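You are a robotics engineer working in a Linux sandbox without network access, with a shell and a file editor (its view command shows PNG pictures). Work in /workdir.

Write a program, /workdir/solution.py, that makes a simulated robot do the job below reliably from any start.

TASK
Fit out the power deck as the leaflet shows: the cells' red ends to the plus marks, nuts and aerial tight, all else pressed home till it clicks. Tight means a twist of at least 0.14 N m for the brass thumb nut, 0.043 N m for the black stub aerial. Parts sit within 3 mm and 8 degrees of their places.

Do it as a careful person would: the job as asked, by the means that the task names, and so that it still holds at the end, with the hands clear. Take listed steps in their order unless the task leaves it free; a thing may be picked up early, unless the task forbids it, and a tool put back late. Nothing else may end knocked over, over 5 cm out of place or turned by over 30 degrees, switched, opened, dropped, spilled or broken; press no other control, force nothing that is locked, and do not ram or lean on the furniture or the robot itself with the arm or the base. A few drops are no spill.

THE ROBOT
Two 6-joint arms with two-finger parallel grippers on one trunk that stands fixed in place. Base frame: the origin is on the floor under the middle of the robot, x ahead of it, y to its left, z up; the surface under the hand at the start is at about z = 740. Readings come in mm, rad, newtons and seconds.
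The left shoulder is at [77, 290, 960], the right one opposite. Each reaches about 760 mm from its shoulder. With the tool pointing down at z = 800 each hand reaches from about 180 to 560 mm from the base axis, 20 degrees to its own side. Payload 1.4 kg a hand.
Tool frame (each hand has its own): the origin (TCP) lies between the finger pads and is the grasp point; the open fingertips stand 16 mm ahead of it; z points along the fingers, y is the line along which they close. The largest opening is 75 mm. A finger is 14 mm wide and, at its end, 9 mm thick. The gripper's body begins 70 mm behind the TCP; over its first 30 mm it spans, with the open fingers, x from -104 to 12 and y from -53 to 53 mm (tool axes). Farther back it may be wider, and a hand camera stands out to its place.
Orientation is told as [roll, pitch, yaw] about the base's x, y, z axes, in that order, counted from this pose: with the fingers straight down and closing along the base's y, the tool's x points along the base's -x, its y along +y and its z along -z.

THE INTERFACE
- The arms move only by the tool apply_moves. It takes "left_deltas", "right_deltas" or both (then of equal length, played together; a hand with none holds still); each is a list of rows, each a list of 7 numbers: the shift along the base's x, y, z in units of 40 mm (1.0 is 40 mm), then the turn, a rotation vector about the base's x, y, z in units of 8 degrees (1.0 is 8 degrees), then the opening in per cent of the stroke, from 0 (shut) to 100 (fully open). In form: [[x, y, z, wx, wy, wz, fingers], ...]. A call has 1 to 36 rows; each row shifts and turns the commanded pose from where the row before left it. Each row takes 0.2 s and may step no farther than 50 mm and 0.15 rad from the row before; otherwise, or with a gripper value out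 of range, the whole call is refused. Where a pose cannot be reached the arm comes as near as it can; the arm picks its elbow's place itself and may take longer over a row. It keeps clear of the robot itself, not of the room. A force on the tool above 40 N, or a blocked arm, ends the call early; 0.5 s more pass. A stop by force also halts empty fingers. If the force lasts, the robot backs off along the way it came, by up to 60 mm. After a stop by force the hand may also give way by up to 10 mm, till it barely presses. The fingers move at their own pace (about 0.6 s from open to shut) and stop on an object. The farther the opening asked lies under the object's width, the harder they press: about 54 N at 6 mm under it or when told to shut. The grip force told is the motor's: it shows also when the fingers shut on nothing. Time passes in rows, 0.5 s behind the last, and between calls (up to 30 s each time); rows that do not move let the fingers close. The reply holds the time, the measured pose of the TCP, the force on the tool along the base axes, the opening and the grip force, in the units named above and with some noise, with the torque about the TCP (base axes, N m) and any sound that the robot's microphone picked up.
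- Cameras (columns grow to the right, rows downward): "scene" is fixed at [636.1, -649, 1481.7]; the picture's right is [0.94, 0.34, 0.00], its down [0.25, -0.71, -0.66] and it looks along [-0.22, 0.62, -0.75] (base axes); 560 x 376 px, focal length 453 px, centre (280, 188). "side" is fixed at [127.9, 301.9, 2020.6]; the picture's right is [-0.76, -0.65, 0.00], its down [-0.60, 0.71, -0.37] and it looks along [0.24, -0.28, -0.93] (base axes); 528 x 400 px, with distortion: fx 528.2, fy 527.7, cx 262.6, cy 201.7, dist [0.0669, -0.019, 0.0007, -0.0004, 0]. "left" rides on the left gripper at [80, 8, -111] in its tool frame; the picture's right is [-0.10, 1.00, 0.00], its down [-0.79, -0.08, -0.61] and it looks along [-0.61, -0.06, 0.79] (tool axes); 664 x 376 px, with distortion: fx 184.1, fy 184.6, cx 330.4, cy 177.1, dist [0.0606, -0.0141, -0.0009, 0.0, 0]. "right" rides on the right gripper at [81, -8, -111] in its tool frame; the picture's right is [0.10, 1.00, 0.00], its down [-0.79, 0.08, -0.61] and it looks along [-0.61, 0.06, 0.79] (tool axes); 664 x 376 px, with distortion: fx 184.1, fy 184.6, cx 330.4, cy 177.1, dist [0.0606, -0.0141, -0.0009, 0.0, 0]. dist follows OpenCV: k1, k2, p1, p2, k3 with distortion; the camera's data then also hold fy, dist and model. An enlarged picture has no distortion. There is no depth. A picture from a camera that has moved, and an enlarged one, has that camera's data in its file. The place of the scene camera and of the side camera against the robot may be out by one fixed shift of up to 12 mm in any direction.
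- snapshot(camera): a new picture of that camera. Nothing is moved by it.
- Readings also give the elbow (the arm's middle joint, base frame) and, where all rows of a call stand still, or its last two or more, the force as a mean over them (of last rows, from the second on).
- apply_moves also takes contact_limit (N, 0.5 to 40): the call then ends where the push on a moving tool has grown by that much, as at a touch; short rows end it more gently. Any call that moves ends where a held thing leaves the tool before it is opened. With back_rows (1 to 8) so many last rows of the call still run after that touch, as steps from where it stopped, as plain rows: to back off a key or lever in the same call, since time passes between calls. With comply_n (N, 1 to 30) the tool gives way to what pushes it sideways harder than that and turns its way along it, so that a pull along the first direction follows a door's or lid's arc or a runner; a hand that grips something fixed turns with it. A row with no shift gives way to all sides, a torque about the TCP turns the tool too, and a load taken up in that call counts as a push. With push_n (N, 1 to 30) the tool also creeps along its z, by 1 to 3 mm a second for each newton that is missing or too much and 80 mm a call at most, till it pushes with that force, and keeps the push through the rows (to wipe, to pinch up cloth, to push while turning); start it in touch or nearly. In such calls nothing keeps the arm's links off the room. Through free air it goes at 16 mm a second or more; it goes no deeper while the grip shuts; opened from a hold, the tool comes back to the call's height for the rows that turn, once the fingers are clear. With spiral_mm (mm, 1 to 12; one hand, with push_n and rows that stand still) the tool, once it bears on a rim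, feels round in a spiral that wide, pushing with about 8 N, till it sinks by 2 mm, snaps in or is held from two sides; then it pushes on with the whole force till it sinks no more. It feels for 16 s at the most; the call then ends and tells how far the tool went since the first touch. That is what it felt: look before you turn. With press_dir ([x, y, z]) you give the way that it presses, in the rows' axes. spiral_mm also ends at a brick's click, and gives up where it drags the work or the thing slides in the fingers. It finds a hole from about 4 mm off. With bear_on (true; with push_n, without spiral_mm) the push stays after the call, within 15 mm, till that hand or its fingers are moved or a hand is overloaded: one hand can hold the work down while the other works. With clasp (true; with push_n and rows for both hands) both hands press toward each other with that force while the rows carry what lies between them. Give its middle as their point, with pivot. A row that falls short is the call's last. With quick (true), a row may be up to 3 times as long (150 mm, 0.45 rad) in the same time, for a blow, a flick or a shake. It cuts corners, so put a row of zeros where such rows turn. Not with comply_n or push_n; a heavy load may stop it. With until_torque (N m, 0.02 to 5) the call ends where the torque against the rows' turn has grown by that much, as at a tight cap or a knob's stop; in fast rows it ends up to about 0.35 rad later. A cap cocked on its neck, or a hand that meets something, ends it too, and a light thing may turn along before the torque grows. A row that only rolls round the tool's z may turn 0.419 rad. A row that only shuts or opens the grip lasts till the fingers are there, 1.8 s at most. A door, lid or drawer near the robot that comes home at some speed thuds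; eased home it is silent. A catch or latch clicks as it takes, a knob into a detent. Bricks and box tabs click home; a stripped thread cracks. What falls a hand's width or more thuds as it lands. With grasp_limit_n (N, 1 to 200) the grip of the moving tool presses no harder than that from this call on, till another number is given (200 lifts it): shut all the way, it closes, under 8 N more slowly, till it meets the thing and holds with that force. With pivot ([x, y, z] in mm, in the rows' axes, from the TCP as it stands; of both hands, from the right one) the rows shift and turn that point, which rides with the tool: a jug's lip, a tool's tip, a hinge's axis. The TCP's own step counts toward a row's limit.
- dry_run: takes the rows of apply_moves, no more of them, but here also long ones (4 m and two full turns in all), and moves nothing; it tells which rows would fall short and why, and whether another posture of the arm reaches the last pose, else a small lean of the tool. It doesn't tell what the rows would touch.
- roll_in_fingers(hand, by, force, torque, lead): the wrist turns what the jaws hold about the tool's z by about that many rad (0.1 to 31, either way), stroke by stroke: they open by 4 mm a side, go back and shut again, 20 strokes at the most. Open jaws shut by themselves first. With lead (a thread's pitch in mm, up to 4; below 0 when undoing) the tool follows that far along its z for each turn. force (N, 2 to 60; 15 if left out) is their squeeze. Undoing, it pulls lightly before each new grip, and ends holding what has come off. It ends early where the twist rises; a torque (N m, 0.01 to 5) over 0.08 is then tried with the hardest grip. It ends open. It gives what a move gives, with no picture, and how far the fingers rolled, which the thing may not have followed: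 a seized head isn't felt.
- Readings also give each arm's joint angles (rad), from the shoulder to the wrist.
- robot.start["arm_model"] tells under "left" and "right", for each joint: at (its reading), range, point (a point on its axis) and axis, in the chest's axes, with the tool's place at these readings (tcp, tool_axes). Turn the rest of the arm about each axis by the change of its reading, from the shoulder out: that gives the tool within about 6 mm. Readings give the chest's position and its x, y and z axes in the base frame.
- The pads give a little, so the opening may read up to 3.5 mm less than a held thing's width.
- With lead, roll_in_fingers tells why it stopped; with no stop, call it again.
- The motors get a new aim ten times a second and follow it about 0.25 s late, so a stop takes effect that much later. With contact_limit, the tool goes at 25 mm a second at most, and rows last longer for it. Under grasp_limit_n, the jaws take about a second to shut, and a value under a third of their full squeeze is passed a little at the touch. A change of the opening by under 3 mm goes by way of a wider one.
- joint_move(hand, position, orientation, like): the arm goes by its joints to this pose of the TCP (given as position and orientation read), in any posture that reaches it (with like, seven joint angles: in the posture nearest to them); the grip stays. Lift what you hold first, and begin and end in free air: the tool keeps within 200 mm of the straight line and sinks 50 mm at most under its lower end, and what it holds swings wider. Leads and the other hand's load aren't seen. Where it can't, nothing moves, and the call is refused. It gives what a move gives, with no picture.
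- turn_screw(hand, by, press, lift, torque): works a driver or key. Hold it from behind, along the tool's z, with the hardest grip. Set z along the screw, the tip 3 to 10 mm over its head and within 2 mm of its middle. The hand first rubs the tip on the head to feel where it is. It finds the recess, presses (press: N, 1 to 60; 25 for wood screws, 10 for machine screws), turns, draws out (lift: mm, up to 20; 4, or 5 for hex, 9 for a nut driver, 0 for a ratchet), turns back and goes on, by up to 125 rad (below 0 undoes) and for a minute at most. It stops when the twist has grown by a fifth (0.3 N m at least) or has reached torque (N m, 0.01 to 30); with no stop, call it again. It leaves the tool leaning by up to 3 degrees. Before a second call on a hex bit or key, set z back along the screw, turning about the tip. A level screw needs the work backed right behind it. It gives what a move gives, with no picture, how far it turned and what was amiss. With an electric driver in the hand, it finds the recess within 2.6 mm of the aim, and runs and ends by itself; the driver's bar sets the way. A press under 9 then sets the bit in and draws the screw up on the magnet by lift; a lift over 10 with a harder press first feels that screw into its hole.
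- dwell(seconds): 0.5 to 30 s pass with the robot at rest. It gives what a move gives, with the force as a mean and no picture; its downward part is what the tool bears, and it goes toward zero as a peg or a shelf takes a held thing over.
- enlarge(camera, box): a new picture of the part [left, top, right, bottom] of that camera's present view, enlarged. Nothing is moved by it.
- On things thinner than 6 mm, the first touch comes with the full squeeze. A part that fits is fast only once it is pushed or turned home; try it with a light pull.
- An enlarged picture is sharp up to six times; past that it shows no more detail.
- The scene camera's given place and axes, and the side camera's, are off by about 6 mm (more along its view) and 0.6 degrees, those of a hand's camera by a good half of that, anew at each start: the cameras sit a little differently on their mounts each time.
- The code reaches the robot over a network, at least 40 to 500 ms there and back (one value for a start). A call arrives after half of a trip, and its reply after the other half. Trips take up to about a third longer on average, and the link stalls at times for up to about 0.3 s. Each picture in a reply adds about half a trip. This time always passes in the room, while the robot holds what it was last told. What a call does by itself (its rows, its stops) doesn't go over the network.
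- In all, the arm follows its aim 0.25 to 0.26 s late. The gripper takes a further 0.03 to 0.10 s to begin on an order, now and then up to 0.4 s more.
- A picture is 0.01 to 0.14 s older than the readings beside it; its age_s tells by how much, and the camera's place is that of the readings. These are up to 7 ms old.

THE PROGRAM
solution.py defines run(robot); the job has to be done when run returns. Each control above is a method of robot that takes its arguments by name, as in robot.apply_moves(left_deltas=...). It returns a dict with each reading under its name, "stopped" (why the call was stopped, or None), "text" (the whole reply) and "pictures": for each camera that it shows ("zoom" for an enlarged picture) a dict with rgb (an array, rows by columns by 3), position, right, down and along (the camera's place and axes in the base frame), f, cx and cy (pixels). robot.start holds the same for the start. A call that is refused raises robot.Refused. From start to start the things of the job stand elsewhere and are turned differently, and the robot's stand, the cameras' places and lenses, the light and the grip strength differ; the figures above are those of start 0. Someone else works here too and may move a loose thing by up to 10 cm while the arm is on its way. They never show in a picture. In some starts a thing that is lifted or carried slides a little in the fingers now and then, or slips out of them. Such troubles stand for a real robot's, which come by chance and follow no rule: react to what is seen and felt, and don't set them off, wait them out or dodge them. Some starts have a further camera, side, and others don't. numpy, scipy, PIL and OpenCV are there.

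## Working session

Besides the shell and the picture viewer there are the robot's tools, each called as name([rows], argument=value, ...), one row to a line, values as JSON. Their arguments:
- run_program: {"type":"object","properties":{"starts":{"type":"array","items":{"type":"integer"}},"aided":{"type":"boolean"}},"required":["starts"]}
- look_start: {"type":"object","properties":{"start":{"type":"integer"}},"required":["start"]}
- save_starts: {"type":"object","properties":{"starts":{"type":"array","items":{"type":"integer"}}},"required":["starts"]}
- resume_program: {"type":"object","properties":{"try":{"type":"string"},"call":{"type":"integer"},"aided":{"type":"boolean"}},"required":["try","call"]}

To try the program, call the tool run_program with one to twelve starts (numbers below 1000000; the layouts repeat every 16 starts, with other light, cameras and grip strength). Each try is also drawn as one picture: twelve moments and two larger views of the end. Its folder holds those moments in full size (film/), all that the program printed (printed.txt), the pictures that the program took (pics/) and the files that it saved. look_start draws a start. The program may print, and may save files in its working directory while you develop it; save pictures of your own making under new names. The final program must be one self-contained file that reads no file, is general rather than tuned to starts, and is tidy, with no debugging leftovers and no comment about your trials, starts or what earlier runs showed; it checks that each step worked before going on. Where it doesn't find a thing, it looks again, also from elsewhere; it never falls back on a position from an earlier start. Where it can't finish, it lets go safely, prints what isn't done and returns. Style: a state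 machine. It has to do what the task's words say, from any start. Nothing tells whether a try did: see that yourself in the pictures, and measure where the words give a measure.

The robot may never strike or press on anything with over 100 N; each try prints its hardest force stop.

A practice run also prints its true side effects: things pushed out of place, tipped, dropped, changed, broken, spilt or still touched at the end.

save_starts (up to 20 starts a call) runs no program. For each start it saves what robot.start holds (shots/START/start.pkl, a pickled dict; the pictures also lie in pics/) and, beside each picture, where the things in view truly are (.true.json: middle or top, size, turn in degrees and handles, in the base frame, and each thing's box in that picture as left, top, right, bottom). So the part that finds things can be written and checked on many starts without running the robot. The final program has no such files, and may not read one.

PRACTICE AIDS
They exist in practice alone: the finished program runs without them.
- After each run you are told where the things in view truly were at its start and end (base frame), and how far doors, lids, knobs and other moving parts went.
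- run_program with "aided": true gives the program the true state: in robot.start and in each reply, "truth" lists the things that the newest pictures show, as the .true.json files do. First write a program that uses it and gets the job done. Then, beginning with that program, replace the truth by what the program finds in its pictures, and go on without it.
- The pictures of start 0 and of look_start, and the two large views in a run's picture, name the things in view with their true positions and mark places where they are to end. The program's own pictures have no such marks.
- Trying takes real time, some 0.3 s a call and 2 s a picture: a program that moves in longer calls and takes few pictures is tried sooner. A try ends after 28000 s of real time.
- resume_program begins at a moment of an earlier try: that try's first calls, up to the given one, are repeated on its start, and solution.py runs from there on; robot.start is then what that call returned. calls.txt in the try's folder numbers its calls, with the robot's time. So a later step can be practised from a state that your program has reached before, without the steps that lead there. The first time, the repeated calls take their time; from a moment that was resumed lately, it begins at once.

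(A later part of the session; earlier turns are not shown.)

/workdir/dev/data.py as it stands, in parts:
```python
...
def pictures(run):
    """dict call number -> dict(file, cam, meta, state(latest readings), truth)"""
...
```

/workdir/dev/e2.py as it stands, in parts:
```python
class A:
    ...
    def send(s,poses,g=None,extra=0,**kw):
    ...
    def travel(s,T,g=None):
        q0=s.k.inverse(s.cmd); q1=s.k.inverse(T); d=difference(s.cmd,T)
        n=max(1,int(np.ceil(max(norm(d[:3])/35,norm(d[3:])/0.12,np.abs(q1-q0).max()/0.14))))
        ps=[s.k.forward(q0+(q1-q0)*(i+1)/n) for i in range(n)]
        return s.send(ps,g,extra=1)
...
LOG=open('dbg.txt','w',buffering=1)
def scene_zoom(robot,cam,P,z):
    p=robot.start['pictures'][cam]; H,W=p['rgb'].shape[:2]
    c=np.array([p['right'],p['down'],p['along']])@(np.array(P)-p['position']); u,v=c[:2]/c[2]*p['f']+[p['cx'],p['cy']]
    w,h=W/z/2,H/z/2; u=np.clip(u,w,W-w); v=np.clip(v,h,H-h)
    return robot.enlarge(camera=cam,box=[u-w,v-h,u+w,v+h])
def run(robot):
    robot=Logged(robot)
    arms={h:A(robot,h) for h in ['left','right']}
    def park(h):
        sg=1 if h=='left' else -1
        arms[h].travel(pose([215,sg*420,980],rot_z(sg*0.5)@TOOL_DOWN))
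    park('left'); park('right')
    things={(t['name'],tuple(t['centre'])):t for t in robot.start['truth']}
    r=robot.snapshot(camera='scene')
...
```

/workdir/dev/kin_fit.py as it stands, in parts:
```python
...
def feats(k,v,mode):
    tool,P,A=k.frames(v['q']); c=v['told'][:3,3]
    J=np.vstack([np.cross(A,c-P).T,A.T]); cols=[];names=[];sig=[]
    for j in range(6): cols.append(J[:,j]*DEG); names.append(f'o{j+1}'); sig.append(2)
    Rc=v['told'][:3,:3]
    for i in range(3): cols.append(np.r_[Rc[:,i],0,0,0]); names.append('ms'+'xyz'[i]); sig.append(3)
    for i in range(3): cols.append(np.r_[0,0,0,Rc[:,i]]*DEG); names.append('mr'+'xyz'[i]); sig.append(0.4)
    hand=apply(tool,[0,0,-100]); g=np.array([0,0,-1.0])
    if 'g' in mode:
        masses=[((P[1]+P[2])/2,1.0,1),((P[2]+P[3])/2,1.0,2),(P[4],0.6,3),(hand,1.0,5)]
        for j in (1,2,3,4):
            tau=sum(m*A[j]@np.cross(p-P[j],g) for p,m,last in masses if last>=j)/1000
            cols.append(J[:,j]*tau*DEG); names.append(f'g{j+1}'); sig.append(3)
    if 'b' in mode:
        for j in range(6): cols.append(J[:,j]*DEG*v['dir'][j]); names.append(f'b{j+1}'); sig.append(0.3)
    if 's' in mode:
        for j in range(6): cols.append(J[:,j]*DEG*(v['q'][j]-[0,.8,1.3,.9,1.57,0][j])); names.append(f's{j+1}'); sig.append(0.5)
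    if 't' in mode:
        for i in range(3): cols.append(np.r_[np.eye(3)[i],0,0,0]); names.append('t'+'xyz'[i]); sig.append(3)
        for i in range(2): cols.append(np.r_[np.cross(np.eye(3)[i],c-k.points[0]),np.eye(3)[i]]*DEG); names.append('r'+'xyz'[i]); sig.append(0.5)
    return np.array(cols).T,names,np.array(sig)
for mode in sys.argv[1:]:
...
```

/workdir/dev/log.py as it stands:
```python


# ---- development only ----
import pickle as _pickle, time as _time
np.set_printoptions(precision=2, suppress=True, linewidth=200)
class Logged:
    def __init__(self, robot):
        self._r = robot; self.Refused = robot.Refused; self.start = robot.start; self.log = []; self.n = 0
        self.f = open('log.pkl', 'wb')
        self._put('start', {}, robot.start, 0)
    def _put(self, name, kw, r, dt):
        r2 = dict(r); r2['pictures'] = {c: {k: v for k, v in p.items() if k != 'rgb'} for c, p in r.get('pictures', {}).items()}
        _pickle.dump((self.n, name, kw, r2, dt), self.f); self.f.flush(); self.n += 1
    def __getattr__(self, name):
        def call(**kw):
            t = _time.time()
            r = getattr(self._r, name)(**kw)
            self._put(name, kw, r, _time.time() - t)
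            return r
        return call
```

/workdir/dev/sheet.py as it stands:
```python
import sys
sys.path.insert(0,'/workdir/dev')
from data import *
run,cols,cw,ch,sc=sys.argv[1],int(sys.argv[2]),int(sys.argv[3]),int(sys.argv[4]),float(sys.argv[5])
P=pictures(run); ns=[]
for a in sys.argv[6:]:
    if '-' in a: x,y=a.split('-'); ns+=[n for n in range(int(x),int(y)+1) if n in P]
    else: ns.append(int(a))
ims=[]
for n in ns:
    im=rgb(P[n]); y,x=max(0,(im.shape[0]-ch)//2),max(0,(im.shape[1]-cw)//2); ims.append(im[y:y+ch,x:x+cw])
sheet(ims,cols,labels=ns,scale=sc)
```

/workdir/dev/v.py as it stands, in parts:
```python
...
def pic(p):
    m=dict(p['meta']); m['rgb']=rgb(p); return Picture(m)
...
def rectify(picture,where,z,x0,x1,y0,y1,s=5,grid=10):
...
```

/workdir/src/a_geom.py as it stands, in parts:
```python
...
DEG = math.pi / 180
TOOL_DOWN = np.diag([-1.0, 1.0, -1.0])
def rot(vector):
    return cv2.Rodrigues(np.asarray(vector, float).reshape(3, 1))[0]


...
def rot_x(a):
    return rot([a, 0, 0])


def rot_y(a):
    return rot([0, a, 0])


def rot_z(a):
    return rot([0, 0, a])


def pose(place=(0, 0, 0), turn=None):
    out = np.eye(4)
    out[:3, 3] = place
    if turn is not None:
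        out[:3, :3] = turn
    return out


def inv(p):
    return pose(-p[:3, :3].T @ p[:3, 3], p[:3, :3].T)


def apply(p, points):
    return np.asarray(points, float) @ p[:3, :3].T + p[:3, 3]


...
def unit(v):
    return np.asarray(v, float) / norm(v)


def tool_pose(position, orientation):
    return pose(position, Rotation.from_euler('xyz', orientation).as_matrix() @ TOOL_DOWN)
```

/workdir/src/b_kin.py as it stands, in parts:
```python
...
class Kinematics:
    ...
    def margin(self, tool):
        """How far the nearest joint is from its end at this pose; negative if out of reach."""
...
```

```bash
cd /workdir; python3 - <<'EOF'
s=open('dev/kin_fit.py').read()
s=s.replace("    return np.array(cols).T","""    if 'l' in mode:
        for j in (1,2,3): cols.append(np.r_[unit(P[j+1]-P[j]),0,0,0]); names.append(f'l{j+1}'); sig.append(3)
    if 'L' in mode:
        for i in range(3): cols.append(np.r_[np.eye(3)[i],0,0,0]); names.append('t'+'xyz'[i]); sig.append(3)
    if 'R' in mode:
        for i in range(2): cols.append(np.r_[np.cross(np.eye(3)[i],c-[0,0,960]),np.eye(3)[i]]*DEG); names.append('R'+'xyz'[i]); sig.append(1)
    if 'a' in mode:
        for j in (0,1,2,3,4):
            a=np.cross(A[j],A[j+1]) if j in(0,3,4) else unit(P[j+1]-P[j]); cols.append(np.r_[np.cross(a,c-P[j+1]),a]*DEG); names.append(f'a{j+1}'); sig.append(0.5)
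    if 'e' in mode:
        for j in range(6):
            for fn in (np.sin,np.cos): cols.append(J[:,j]*DEG*fn(v['q'][j])); names.append(f'e{j+1}'); sig.append(0.5)
    return np.array(cols).T""")
open('dev/kin_fit.py','w').write(s)
EOF
python3 dev/kin_fit.py gbR gbRl gbRL gbRa gbRLla bRL
```

```text
MODE gbR
                                            o1    o2    o3    o4    o5    o6   msx   msy   msz   mrx   mry   mrz    g2    g3    g4    g5    b1    b2    b3    b4    b5    b6    Rx    Ry
0 l 0.90 0.83 0.41 0.10 0.08 0.04        0.77  1.23 -0.02 -1.54  1.53 -0.57  1.05  3.85  1.00  0.25  0.30  0.13 -0.11  1.60  4.00  6.05 -0.08 -0.01 -0.02 -0.03 -0.09 -0.05 -0.02 -1.02
0 r 0.77 0.59 0.42 0.11 0.31 0.06        1.12  3.00 -0.25  1.26  2.67 -2.91 -4.18  1.90  5.67  0.04  0.01  0.05 -0.04 -3.14  3.65  0.38 -0.13 -0.05  0.07  0.09 -0.00 -0.03  0.68 -1.79
1 l 0.72 0.63 0.70 0.19 0.19 0.04        1.89 -5.01  3.44 -2.92  2.70  0.73  0.56  0.44  0.99  0.18  0.05 -0.08  2.49 -2.16 -2.45 -0.64 -0.06 -0.03 -0.03 -0.05  0.35 -0.07 -0.45  0.29
1 r 1.00 1.35 0.65 0.22 0.12 0.10       -0.74  3.58 -2.48  1.52  0.45  4.46 -0.33  1.31 -0.15  0.35 -0.19  0.08 -1.13  2.59  3.34  3.50 -0.05  0.01 -0.00 -0.05 -0.05 -0.10 -0.15 -1.21
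3 l 0.67 1.28 0.55 0.28 0.17 0.05        0.93 -2.42  0.84 -1.16  1.68  0.86 -0.11 -1.87 -6.05 -0.00  0.05  0.02  1.17  0.46 -2.90  0.85 -0.08 -0.03 -0.06 -0.12 -0.02 -0.05  0.19 -0.10
3 r 0.45 0.34 0.22 0.11 0.13 0.05       -0.26  1.10 -0.53  0.11 -0.25 -0.19  2.99 -0.39  0.37 -0.25 -0.19 -0.32  0.22  0.90  1.80  1.99 -0.07 -0.05 -0.03 -0.02 -0.01 -0.07 -0.04 -1.30
9 l 0.36 0.57 0.22 0.09 0.16 0.04        0.71  2.42 -0.86  1.45  2.45 -0.63 -1.21  1.81 -0.54  0.03 -0.14 -0.05  0.53 -1.54  4.06  3.03 -0.15 -0.02  0.01 -0.00 -0.03  0.01 -0.55 -1.84
9 r 0.40 0.82 0.58 0.26 0.19 0.06        0.03  1.12  0.62  1.04  0.37 -1.24 -0.05 -4.01  8.30  0.44 -0.10 -0.10  0.76 -3.00  5.28  3.11 -0.10 -0.05  0.01 -0.01 -0.07 -0.04  0.36 -1.65
MODE gbRl
                                            o1    o2    o3    o4    o5    o6   msx   msy   msz   mrx   mry   mrz    g2    g3    g4    g5    b1    b2    b3    b4    b5    b6    l2    l3    l4    Rx    Ry
0 l 0.58 0.67 0.53 0.13 0.08 0.03        0.76  0.64  1.46 -1.70  1.51 -0.58  1.09  5.78 -1.02  0.13  0.31  0.13  0.70 -1.75  4.08  2.76 -0.09 -0.00  0.00 -0.03 -0.08 -0.04 -2.81  2.25 -1.58  0.04 -0.97
0 r 0.74 0.58 0.44 0.20 0.16 0.06        1.12  1.56  0.15  0.84  2.71 -2.92 -4.18  3.73  2.97  0.01  0.01  0.05  0.59 -1.17  1.37  0.67 -0.12 -0.05  0.02  0.03 -0.01 -0.03 -0.25  3.92  1.91  0.74 -1.81
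1 l 1.59 2.22 1.16 0.63 0.20 0.05        1.78 -2.34  1.03 -1.96  2.55  0.62 -0.20 -0.36  1.39  0.22  0.03 -0.06  0.88 -4.17  2.12 -1.51  0.04 -0.04  0.02 -0.06  0.12 -0.14 -5.87 -5.14 -4.00  0.37  1.34
1 r 1.12 1.34 0.65 0.21 0.12 0.10       -0.75  2.80 -1.92  1.43  0.43  4.45 -0.30  1.40 -0.30  0.31 -0.20  0.09 -0.61  2.19  2.82  2.64 -0.04  0.01 -0.01 -0.06 -0.06 -0.11 -0.73  2.12 -0.77 -0.14 -1.24
3 l 0.74 1.28 0.65 0.26 0.13 0.05        0.91 -0.99  0.06 -0.94  1.66  0.85 -0.04 -3.54 -3.59  0.04  0.05  0.03  0.45  0.04 -1.29  1.17 -0.08 -0.03 -0.04 -0.09 -0.04 -0.04  0.78 -2.73 -2.78  0.20 -0.07
3 r 0.33 0.38 0.27 0.14 0.12 0.05       -0.26  0.42 -0.09 -0.02 -0.24 -0.19  3.03  0.63 -1.01 -0.29 -0.20 -0.32  0.62  0.88  1.34  1.37 -0.07 -0.04 -0.03 -0.02 -0.00 -0.06 -0.73  1.72  0.64 -0.04 -1.30
9 l 0.23 0.52 0.26 0.12 0.15 0.04        0.71  1.73 -0.20  0.98  2.43 -0.61 -1.15  2.11 -1.24 -0.03 -0.13 -0.03  0.70 -0.79  3.13  2.65 -0.14 -0.03 -0.01  0.02 -0.02  0.00  0.58  1.63  0.22 -0.56 -1.88
9 r 0.26 0.91 0.44 0.30 0.14 0.06        0.03  0.98  0.21  0.18  0.40 -1.22 -0.02 -0.92  4.18  0.35 -0.08 -0.11  0.48  0.86  1.22  1.74 -0.09 -0.04 -0.03 -0.01 -0.06 -0.04  0.51  3.34  1.58  0.37 -1.66
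MODE gbRL
                                            o1    o2    o3    o4    o5    o6   msx   msy   msz   mrx   mry   mrz    g2    g3    g4    g5    b1    b2    b3    b4    b5    b6    tx    ty    tz    Rx    Ry
0 l 0.30 0.17 0.22 0.05 0.07 0.04        0.28  0.83 -0.04 -0.71  1.36 -0.96  1.32  3.10  2.66  0.09  0.26  0.19  0.28  0.47  1.89  3.08 -0.12 -0.01 -0.01 -0.00  0.02 -0.03 -2.95 -2.87 -2.65 -0.01 -1.30
0 r 0.16 0.33 0.36 0.12 0.09 0.06        0.77  0.57 -0.21  0.43  2.71 -3.24 -4.15  2.31  5.28  0.06  0.04  0.06  0.05  1.41 -0.40  0.83 -0.11 -0.06 -0.02  0.01 -0.02 -0.02  4.13  5.68 -2.59  0.13 -0.92
1 l 0.24 0.28 0.33 0.07 0.06 0.04        0.31 -1.77  0.85 -1.27  1.97 -0.74  0.42 -0.41  2.36  0.19  0.03  0.04  1.51 -3.97  1.15 -1.55 -0.14 -0.04  0.01  0.05 -0.04 -0.02 -14.39 -3.15 -2.16 -0.15 -0.53
1 r 0.39 0.37 0.42 0.16 0.09 0.10        0.19  1.41 -0.31  1.38  0.83  5.33 -0.32  1.34 -0.16  0.36 -0.25  0.12 -0.07  0.52  5.07  4.15 -0.06 -0.01 -0.03 -0.04  0.08 -0.10  7.49 -3.34 -0.78  0.12 -0.92
3 l 0.15 0.21 0.18 0.05 0.04 0.04        0.43 -0.07  0.20 -1.02  1.50  0.37 -0.15 -1.94 -5.66 -0.02  0.06  0.02  0.67 -0.87 -0.19  0.48 -0.12 -0.04 -0.02 -0.03 -0.00 -0.02 -5.73 -0.66  3.22 -0.04 -0.82
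3 r 0.31 0.29 0.25 0.08 0.12 0.05       -0.15  0.53 -0.22  0.26 -0.20 -0.09  2.99 -0.21  0.17 -0.26 -0.21 -0.31  0.45  0.45  1.59  1.61 -0.07 -0.05 -0.03 -0.02 -0.01 -0.06  1.00 -0.26 -1.43 -0.07 -1.18
9 l 0.21 0.23 0.27 0.05 0.07 0.03        0.78  0.65  0.05  1.09  2.47 -0.55 -1.17  2.10 -1.27 -0.02 -0.14 -0.03  0.74 -0.56  2.92  2.52 -0.12 -0.03 -0.01  0.01 -0.03 -0.01  2.87 -1.85 -3.67 -0.21 -1.42
9 r 0.19 0.51 0.27 0.12 0.08 0.07        0.04 -0.40  0.90  0.00  0.41 -1.18 -0.08 -1.10  4.56  0.36 -0.07 -0.11  0.49  0.59  1.79  1.35 -0.07 -0.04 -0.03 -0.01 -0.03 -0.05  5.50  2.02 -3.01 -0.00 -0.70
MODE gbRa
                                            o1    o2    o3    o4    o5    o6   msx   msy   msz   mrx   mry   mrz    g2    g3    g4    g5    b1    b2    b3    b4    b5    b6    Rx    Ry    a1    a2    a3    a4    a5
0 l 0.82 0.74 0.44 0.10 0.09 0.03        0.44  1.49 -0.03 -0.85  1.53 -1.81  1.17  3.93  1.10  0.28  0.27  0.17 -0.13  0.82  4.97  6.27 -0.09 -0.01 -0.01 -0.03 -0.08 -0.04 -0.03 -1.07  0.57 -0.35 -0.34 -1.07  0.54
0 r 0.73 0.60 0.54 0.12 0.23 0.06        0.81  2.23 -0.08 -0.46  2.62 -3.59 -4.24  1.41  6.13  0.04  0.03  0.03  0.11 -1.63  2.33  0.87 -0.12 -0.05  0.04  0.06  0.03 -0.02  0.72 -1.80  0.49  0.30  0.23 -0.53 -1.49
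1 l 1.64 1.76 1.37 0.35 0.47 0.12        0.61 -4.71 -0.15  3.43  4.29 -0.45  0.13 -5.79  8.65  0.25  0.02 -0.05  1.66 -1.22 -1.52  0.04 -0.03 -0.05 -0.05 -0.11  0.24 -0.10  0.11  1.21  0.28 -1.45 -1.01 -0.58  3.73
1 r 0.91 1.15 0.62 0.20 0.16 0.09       -0.48  3.24 -2.37  0.97  0.66  5.20 -0.18  0.83  0.34  0.34 -0.21  0.10 -1.02  3.04  3.26  3.49 -0.06  0.01 -0.01 -0.04 -0.09 -0.10 -0.09 -1.28 -0.57 -0.30 -0.14  0.67 -0.53
3 l 0.74 1.16 0.59 0.25 0.16 0.05        0.75 -1.54  0.51  0.33  1.92 -0.20  0.03 -0.91 -7.04  0.01  0.02  0.05  0.92 -0.47 -1.74  0.68 -0.08 -0.03 -0.04 -0.10 -0.04 -0.05  0.20 -0.07 -0.12 -0.14 -0.02 -1.01  1.37
3 r 0.35 0.34 0.24 0.13 0.12 0.05       -0.42  0.77 -0.45 -0.51  0.12 -0.21  3.04 -0.74  0.75 -0.26 -0.20 -0.32  0.30  1.43  1.29  1.92 -0.07 -0.05 -0.04 -0.02  0.00 -0.07 -0.02 -1.32  0.02  0.19  0.28  0.11 -0.58
9 l 0.26 0.62 0.25 0.10 0.15 0.04        0.65  1.79 -0.88  0.11  2.42 -0.48 -1.18  1.60 -0.51 -0.02 -0.13 -0.03  0.65  0.23  2.10  2.71 -0.15 -0.02 -0.00  0.01 -0.02  0.00 -0.58 -1.85  0.11 -0.15  0.06  0.10 -1.00
9 r 0.36 0.79 0.52 0.29 0.19 0.07        0.07  0.90  0.69 -0.66  0.30 -1.36 -0.04 -3.24  7.20  0.42 -0.09 -0.11  0.65 -1.41  3.95  2.92 -0.09 -0.05 -0.01 -0.01 -0.07 -0.04  0.39 -1.62  0.08 -0.08 -0.00 -0.12 -1.22
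MODE gbRLla
                                            o1    o2    o3    o4    o5    o6   msx   msy   msz   mrx   mry   mrz    g2    g3    g4    g5    b1    b2    b3    b4    b5    b6    l2    l3    l4    tx    ty    tz    Rx    Ry    a1    a2    a3    a4    a5
0 l 0.29 0.14 0.23 0.05 0.09 0.03        0.20  0.71  0.40 -0.85  1.56 -0.93  1.31  3.45  2.30  0.07  0.26  0.20  0.52 -0.24  1.81  2.26 -0.12 -0.01 -0.01 -0.01  0.01 -0.02 -0.99  1.04 -0.36 -2.88 -2.78 -1.19 -0.03 -1.31  0.13 -0.12 -0.25  0.12  0.05
0 r 0.15 0.26 0.38 0.12 0.09 0.07        0.55  0.49  0.23  0.29  2.96 -3.34 -4.15  3.04  4.38  0.06  0.04  0.05  0.17  0.54  0.24  0.58 -0.11 -0.06 -0.00  0.02  0.00 -0.02 -0.95 -0.32  1.67  4.10  5.65 -1.41  0.11 -0.93  0.18  0.25  0.33  0.07 -0.07
1 l 0.22 0.26 0.35 0.04 0.08 0.04        0.29 -1.19  0.82 -1.21  1.94 -0.70  0.41  0.18  1.70  0.20  0.03  0.04  1.31 -4.22  1.64 -1.55 -0.13 -0.04  0.02  0.06 -0.03 -0.02 -0.72  0.23 -1.96 -13.52 -3.57 -1.17 -0.08 -0.38  0.12 -0.04 -0.05  0.05  0.45
1 r 0.38 0.37 0.40 0.17 0.09 0.09        0.20  1.35 -0.04  1.24  0.69  4.99 -0.37  0.99  0.40  0.36 -0.24  0.11  0.03 -0.02  5.07  3.81 -0.06 -0.01 -0.03 -0.04  0.07 -0.10 -0.69  0.47 -1.36  7.94 -3.10  0.24  0.06 -0.84  0.14 -0.04  0.01 -0.33  0.01
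3 l 0.17 0.20 0.20 0.05 0.05 0.04        0.41  0.03 -0.11 -0.88  1.60  0.37 -0.14 -2.67 -4.72 -0.01  0.06  0.02  0.55 -0.54 -0.29  0.65 -0.12 -0.04 -0.03 -0.03 -0.01 -0.02  0.73 -0.34 -1.19 -5.63 -0.71  2.05 -0.03 -0.80 -0.03 -0.01 -0.07  0.03 -0.01
3 r 0.25 0.33 0.28 0.10 0.13 0.04       -0.37  0.26  0.38 -0.12  0.13 -0.38  2.99  0.72 -1.07 -0.29 -0.21 -0.32  0.83 -0.24  1.81  1.04 -0.07 -0.05 -0.03 -0.02  0.01 -0.07 -1.57  2.03 -0.43  0.91 -0.50  0.29 -0.03 -1.22  0.10  0.26  0.29 -0.14 -0.07
9 l 0.23 0.23 0.24 0.06 0.06 0.03        0.75  0.87  0.18  0.76  2.45 -0.47 -1.19  1.50 -0.44 -0.01 -0.14 -0.03  0.75 -0.96  3.28  2.60 -0.12 -0.03 -0.01  0.01 -0.02 -0.01 -0.99 -0.01 -0.96  3.26 -2.18 -0.93 -0.15 -1.35  0.12 -0.08 -0.02  0.08 -0.08
9 r 0.21 0.51 0.30 0.11 0.08 0.07        0.01 -0.47  1.10  0.20  0.32 -1.22 -0.09 -0.55  3.86  0.37 -0.07 -0.11  0.56  0.11  2.29  1.52 -0.07 -0.04 -0.02 -0.01 -0.03 -0.05 -0.38 -0.28  1.30  5.69  2.03 -2.41  0.00 -0.68  0.13  0.03  0.01 -0.04  0.22
MODE bRL
                                            o1    o2    o3    o4    o5    o6   msx   msy   msz   mrx   mry   mrz    b1    b2    b3    b4    b5    b6    tx    ty    tz    Rx    Ry
0 l 0.31 0.12 0.18 0.05 0.11 0.04        0.29  1.70 -0.11 -0.71  1.37 -0.96  1.33  4.41  1.16 -0.05  0.27  0.20 -0.12 -0.01 -0.00  0.00  0.02 -0.03 -3.45 -2.38 -2.77 -0.10 -1.40
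0 r 0.13 0.37 0.47 0.13 0.12 0.06        0.77  1.07  0.03  0.61  2.64 -3.24 -4.15  2.31  5.25  0.01  0.04  0.06 -0.12 -0.05  0.02  0.05 -0.02 -0.02  3.19  5.11 -2.55  0.17 -1.11
1 l 0.42 0.25 0.42 0.12 0.08 0.04        0.33  0.99 -0.98 -2.31  2.13 -0.71  0.48  1.99 -1.10  0.24  0.02  0.02 -0.13 -0.04 -0.02  0.03 -0.03 -0.01 -15.32 -2.42  1.91 -0.40 -0.63
1 r 0.45 0.32 0.42 0.25 0.13 0.10        0.21  1.45 -0.22  1.58  0.83  5.34 -0.37  3.17 -2.09  0.18 -0.26  0.10 -0.06 -0.02 -0.02 -0.06  0.09 -0.10  7.40 -3.51 -3.79  0.15 -0.95
3 l 0.21 0.21 0.18 0.10 0.09 0.04        0.42  1.27 -0.38 -1.33  1.49  0.38 -0.11 -1.13 -6.84 -0.05  0.06  0.04 -0.12 -0.03 -0.02 -0.00 -0.01 -0.02 -6.51 -0.17  4.81 -0.13 -0.96
3 r 0.26 0.46 0.23 0.12 0.19 0.04       -0.14  1.70 -0.34  0.15 -0.24 -0.09  2.97  0.52 -0.83 -0.35 -0.22 -0.31 -0.07 -0.04 -0.02 -0.03 -0.00 -0.07  0.11 -1.06 -0.40  0.04 -1.37
9 l 0.17 0.23 0.21 0.10 0.11 0.03        0.80  2.24 -0.39  0.80  2.49 -0.54 -1.12  3.51 -2.96 -0.15 -0.13 -0.03 -0.12 -0.02 -0.01  0.02 -0.02 -0.01  2.68 -1.51 -1.59 -0.26 -1.46
9 r 0.42 0.57 0.34 0.13 0.15 0.06        0.07  0.95  0.77 -0.16  0.41 -1.14 -0.09  0.67  2.18  0.26 -0.08 -0.13 -0.08 -0.04 -0.00  0.01 -0.04 -0.05  4.25  1.17 -3.45  0.12 -0.95
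```

```bash
cd /workdir
grep grip runs/006_start0/dbg.txt; python3 dev/sheet.py 006_start0 3 560 376 1.1 145 148 151 313 316 319
```

```text
145 scene grip left 0
146 scene grip left 0
148 scene grip left 90
149 scene grip left 90
151 scene grip left 45
152 scene grip left 45
313 scene grip right 0
314 scene grip right 0
316 scene grip right 90
317 scene grip right 90
319 scene grip right 45
320 scene grip right 45
```

View /workdir/pics/m.png

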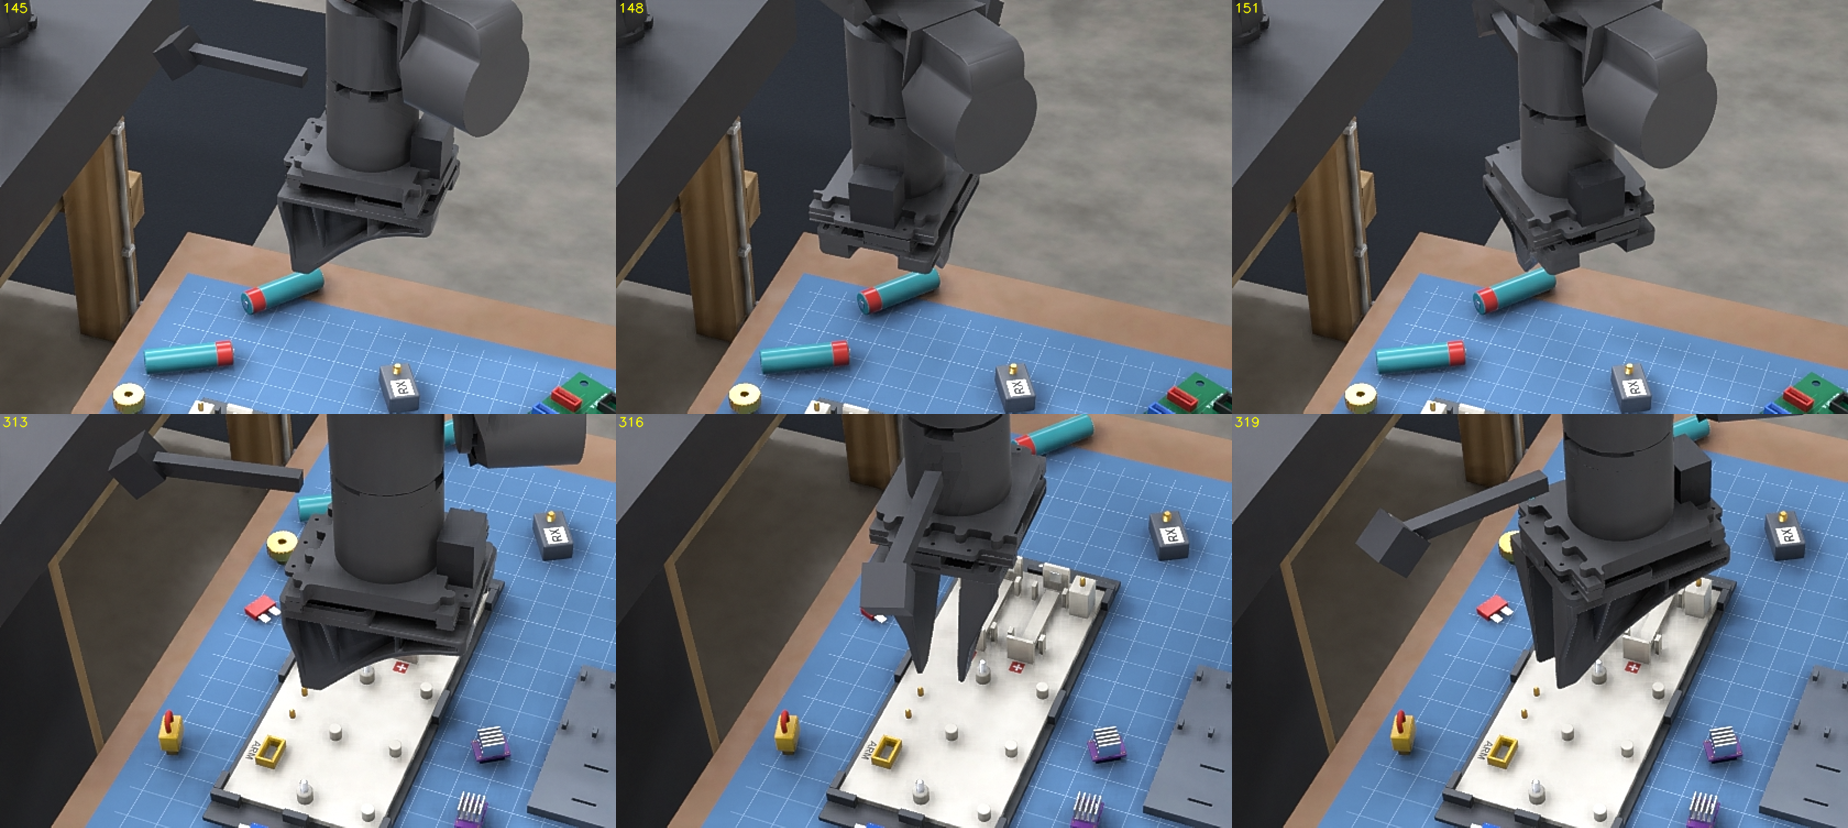

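```bash
cd /workdir; grep fingers runs/006_start0/dbg.txt | head -10 | tr '\n' ';'; python3 dev/sheet.py 006_start0 3 664 376 1 154 155 158 160 161 167
```

```text
154 left fingers 100 2.5;155 left fingers 100 6;157 left fingers 60 2.5;158 left fingers 60 6;160 left fingers 30 2.5;161 left fingers 30 6;163 left fingers 10 2.5;164 left fingers 10 6;166 left fingers 0 2.5;167 left fingers 0 6;
```

View /workdir/pics/m.png

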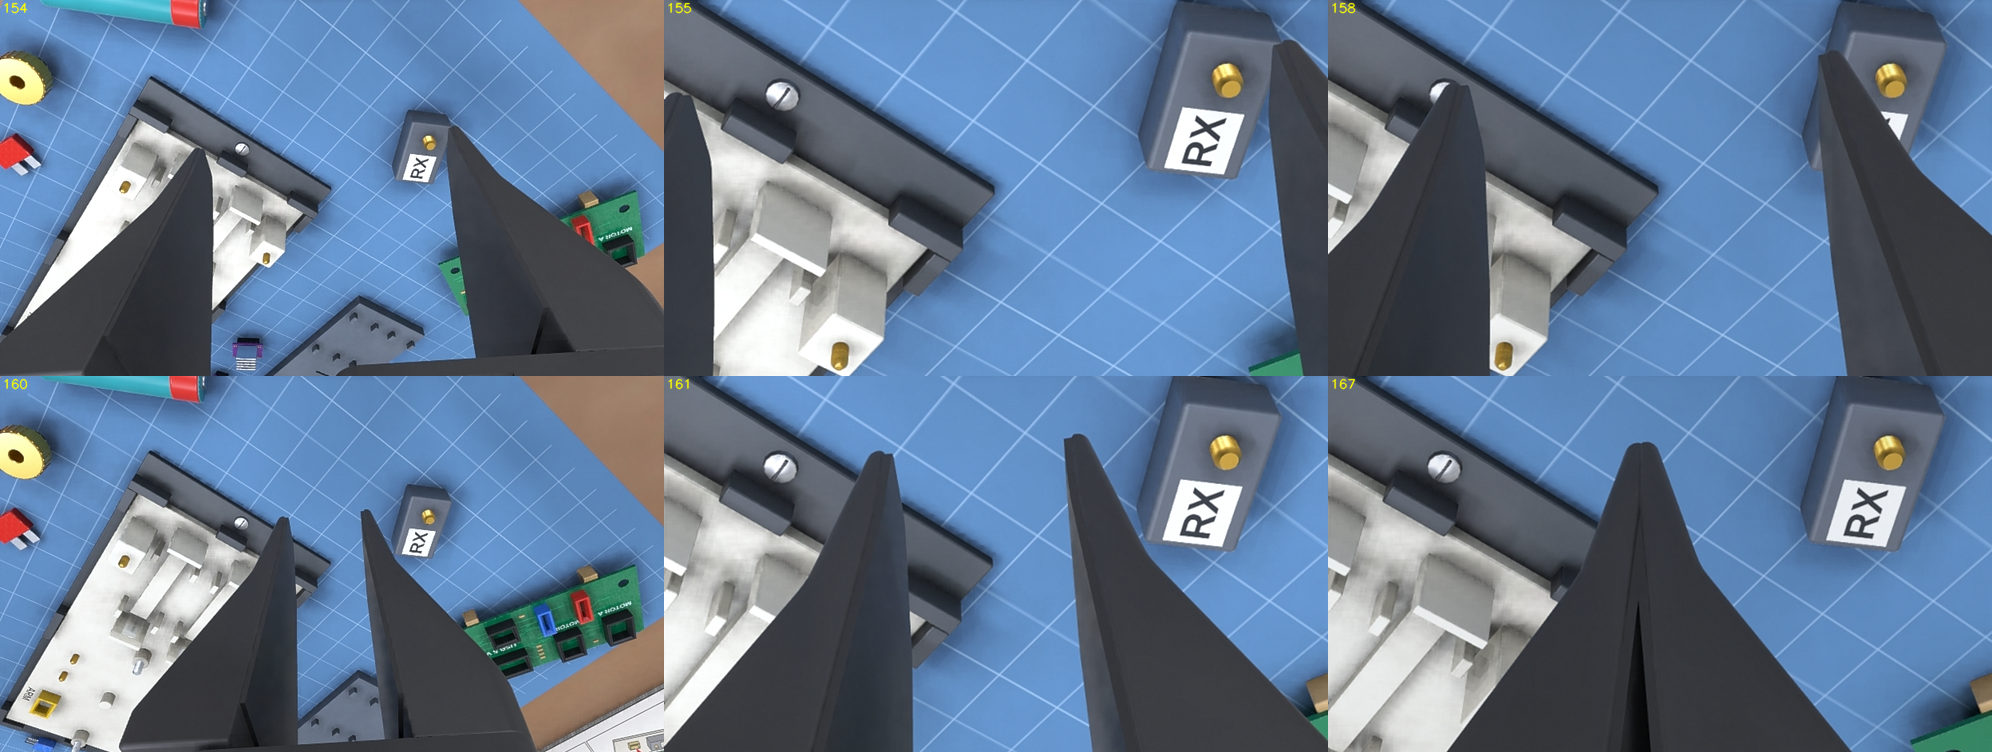

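```bash
cd /workdir; cat > dev/e3.py <<'EOF'
def run(robot):
    robot=Logged(robot)
    a=A(robot,'right'); p=robot.start['pictures']['scene']
    b=A(robot,'left'); b.travel(pose([215,420,980],rot_z(0.5)@TOOL_DOWN))
    P=np.array([430,-200,930.]); d=unit(np.array(p['position'])-P); z=unit(np.array([0,0,-1.])+d*d[2])
    for ang in (0,-45,-90,-135):
        x=rot(z*ang*DEG)@d; T=pose(P,np.array([x,np.cross(z,x),z]).T); print(ang,a.k.margin(T),file=LOG)
    for ang in (0,45,90,135,180,-45,-90):
        x=rot(z*ang*DEG)@d; T=pose(P,np.array([x,np.cross(z,x),z]).T)
        if a.k.margin(T)<0.02: continue
        for g in (0,30):
            a.travel(T,g=g); a.send([T],g,extra=4)
            scene_zoom(robot,'scene',apply(T,[-20,0,-25]),6); print(robot.n-1,'scene',ang,g,6,file=LOG)
        scene_zoom(robot,'scene',apply(T,[0,0,-90]),2.5); print(robot.n-1,'scene',ang,g,2.5,file=LOG)
EOF
python3 - <<'EOF'
s=open('/workdir/dev/e2.py').read(); s=s[:s.index('def run(')]
open('/workdir/solution.py','w').write(open('/workdir/src/a_geom.py').read()+open('/workdir/src/b_kin.py').read()+open('/workdir/dev/log.py').read()+s+open('/workdir/dev/e3.py').read())
EOF
```

```text
(no output)
```

run_program(starts=[0], aided=true)

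```text
start 0: the program ran to its end; ended at 65 s after 44 calls; force stops 0; side effects: none; picture: runs/007_start0/film.png
truly, at the start (base frame, mm): green main board middle [574.0, 109.0, 755.0], turned -115.0 degrees; brass thumb nut middle [280.0, 40.0, 749.0], turned 147.0 degrees; brass thumb nut middle [630.0, -28.0, 749.0], turned -55.0 degrees; teal round cell middle [340.0, 194.0, 749.0], turned -130.0 degrees; teal round cell middle [302.0, 99.0, 749.0], turned 29.0 degrees; orange cell clamp middle [425.0, -345.0, 745.0], turned -14.0 degrees; finned motor driver middle [478.0, -135.0, 750.0], turned 5.0 degrees; finned motor driver middle [474.0, -82.0, 750.0], turned 122.0 degrees; green charger module middle [400.0, -246.0, 748.0], turned -98.0 degrees; red fuse middle [289.0, -14.0, 743.0], turned 155.0 degrees; blue fuse middle [360.0, -195.0, 745.0], turned 90.0 degrees; black relay middle [551.0, -357.0, 752.0], turned -170.0 degrees; grey radio receiver middle [454.0, 120.0, 750.0], turned 119.0 degrees; black stub aerial middle [625.0, -290.0, 771.0], turned 174.0 degrees; yellow arming link middle [283.0, -142.0, 756.0], turned -74.0 degrees; cream power deck middle [380.0, -60.0, 761.0], turned -90.0 degrees
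truly, at the end (base frame, mm): green main board middle [574.0, 109.0, 755.0], turned -115.0 degrees; brass thumb nut middle [280.0, 40.0, 749.0], turned 147.0 degrees; brass thumb nut middle [630.0, -28.0, 749.0], turned -55.0 degrees; teal round cell middle [340.0, 194.0, 749.0], turned -130.0 degrees; teal round cell middle [302.0, 99.0, 749.0], turned 29.0 degrees; orange cell clamp middle [425.0, -345.0, 745.0], turned -14.0 degrees; finned motor driver middle [478.0, -135.0, 750.0], turned 5.0 degrees; finned motor driver middle [474.0, -82.0, 750.0], turned 122.0 degrees; green charger module middle [400.0, -246.0, 748.0], turned -98.0 degrees; red fuse middle [289.0, -14.0, 743.0], turned 155.0 degrees; blue fuse middle [360.0, -195.0, 745.0], turned 90.0 degrees; black relay middle [551.0, -357.0, 752.0], turned -170.0 degrees; grey radio receiver middle [454.0, 120.0, 750.0], turned 119.0 degrees; black stub aerial middle [625.0, -290.0, 771.0], turned 174.0 degrees; yellow arming link middle [283.0, -142.0, 756.0], turned -74.0 degrees; cream power deck middle [380.0, -60.0, 761.0], turned -90.0 degrees
```

```bash
cd /workdir; cat runs/007_start0/dbg.txt | tr '\n' ';'; python3 dev/sheet.py 007_start0 3 560 376 1.15 $(grep "^[0-9]* scene" runs/007_start0/dbg.txt | awk '{print $1}' | head -12)
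```

```text
0 0.3383034462842571;-45 0.040744860668662675;-90 -0.8171850115718686;-135 -0.4665629178994557;4 scene 0 0 6;7 scene 0 30 6;8 scene 0 30 2.5;11 scene 45 0 6;14 scene 45 30 6;15 scene 45 30 2.5;18 scene 90 0 6;21 scene 90 30 6;22 scene 90 30 2.5;25 scene 135 0 6;28 scene 135 30 6;29 scene 135 30 2.5;32 scene 180 0 6;35 scene 180 30 6;36 scene 180 30 2.5;40 scene -45 0 6;43 scene -45 30 6;44 scene -45 30 2.5;
```

View /workdir/pics/m.png

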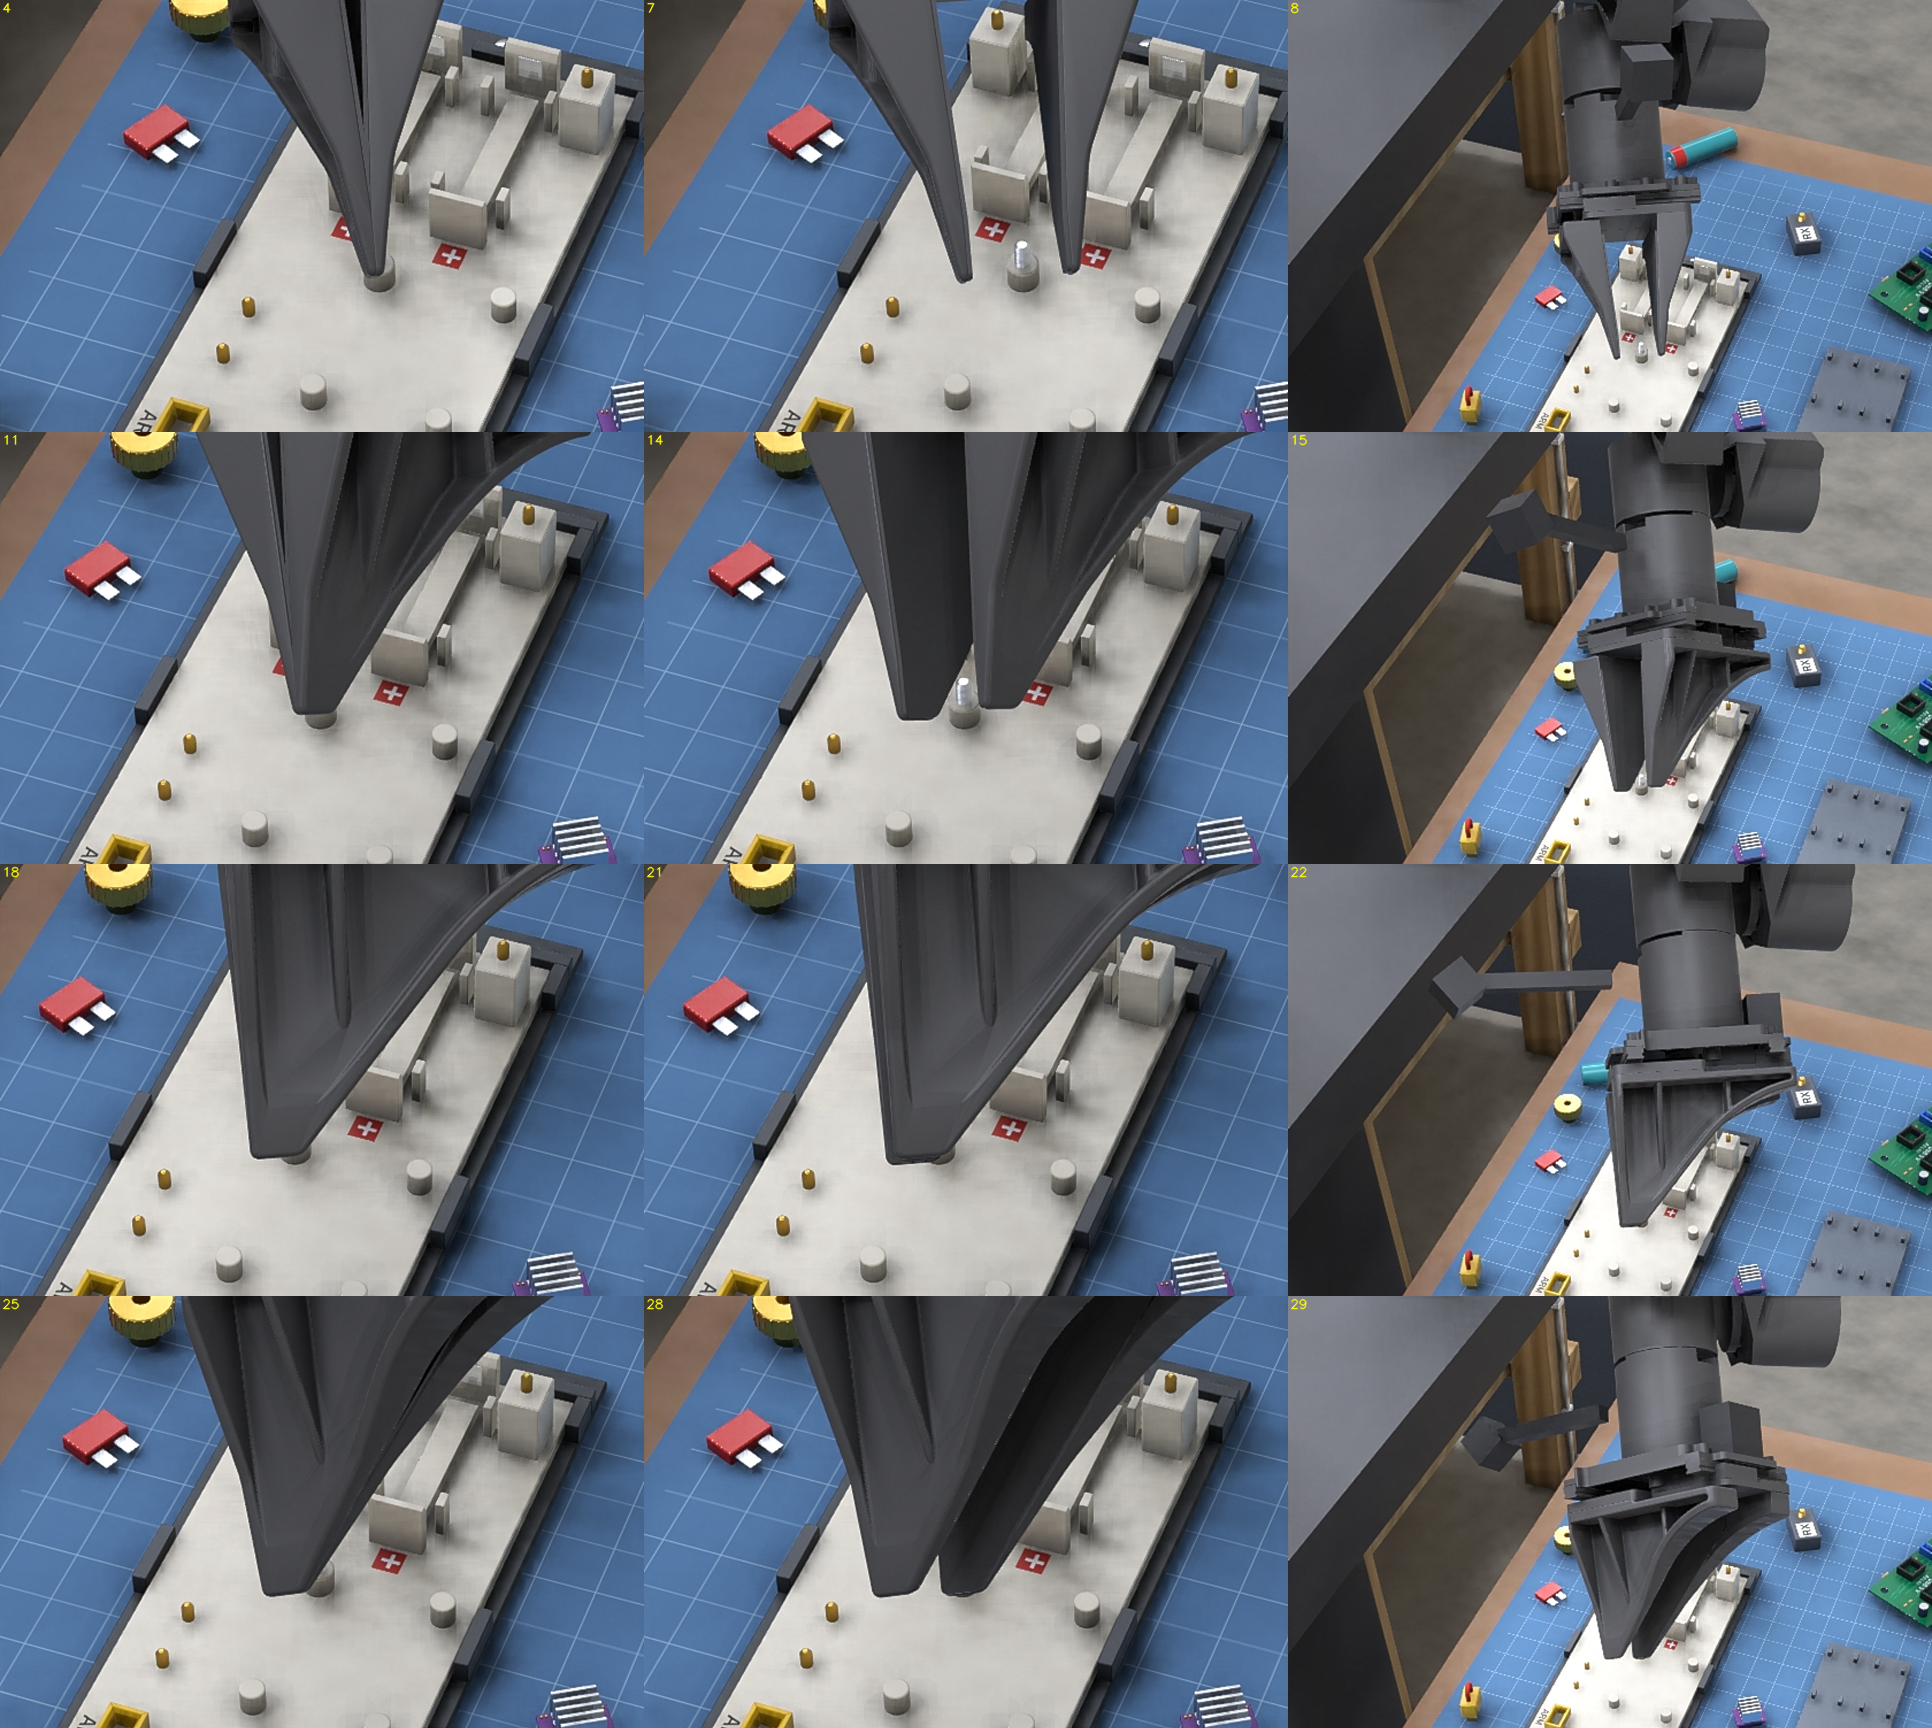

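```bash
cd /workdir; cat > dev/t.py <<'EOF'
exec(open('dev/v.py').read())
P=pictures('007_start0'); ims=[]
for n,R,box_,s in ((18,rot_x(-90*DEG),(-75,25,-60,25),6),(7,rot_y(-90*DEG)@rot_z(-90*DEG),(-45,45,-60,25),6),(22,rot_x(-90*DEG),(-130,120,-220,25),2.1),(8,rot_y(-90*DEG)@rot_z(-90*DEG),(-70,70,-220,25),2.1)):
    p=pic(P[n]); st=P[n]['state']; T=tool_pose(st['right_position'],st['right_orientation']); 
    R=np.array([[1,0,0],[0,0,-1],[0,1,0.]]) if n in(18,22) else np.array([[0,0,1],[1,0,0],[0,1,0.]])
    ims.append(rectify(p,inv(p.told)@T@pose(turn=R),0,*box_,s=s,grid=10 if s>3 else 20)); print(st['right_finger_gap'])
h=max(i.shape[0] for i in ims); cv2.imwrite('pics/m.png',np.hstack([np.pad(i,((0,h-i.shape[0]),(0,4),(0,0))) for i in ims])[:,:,::-1])
EOF
python3 dev/t.py
```

```text
0.2
22.2
22.0
22.2
```

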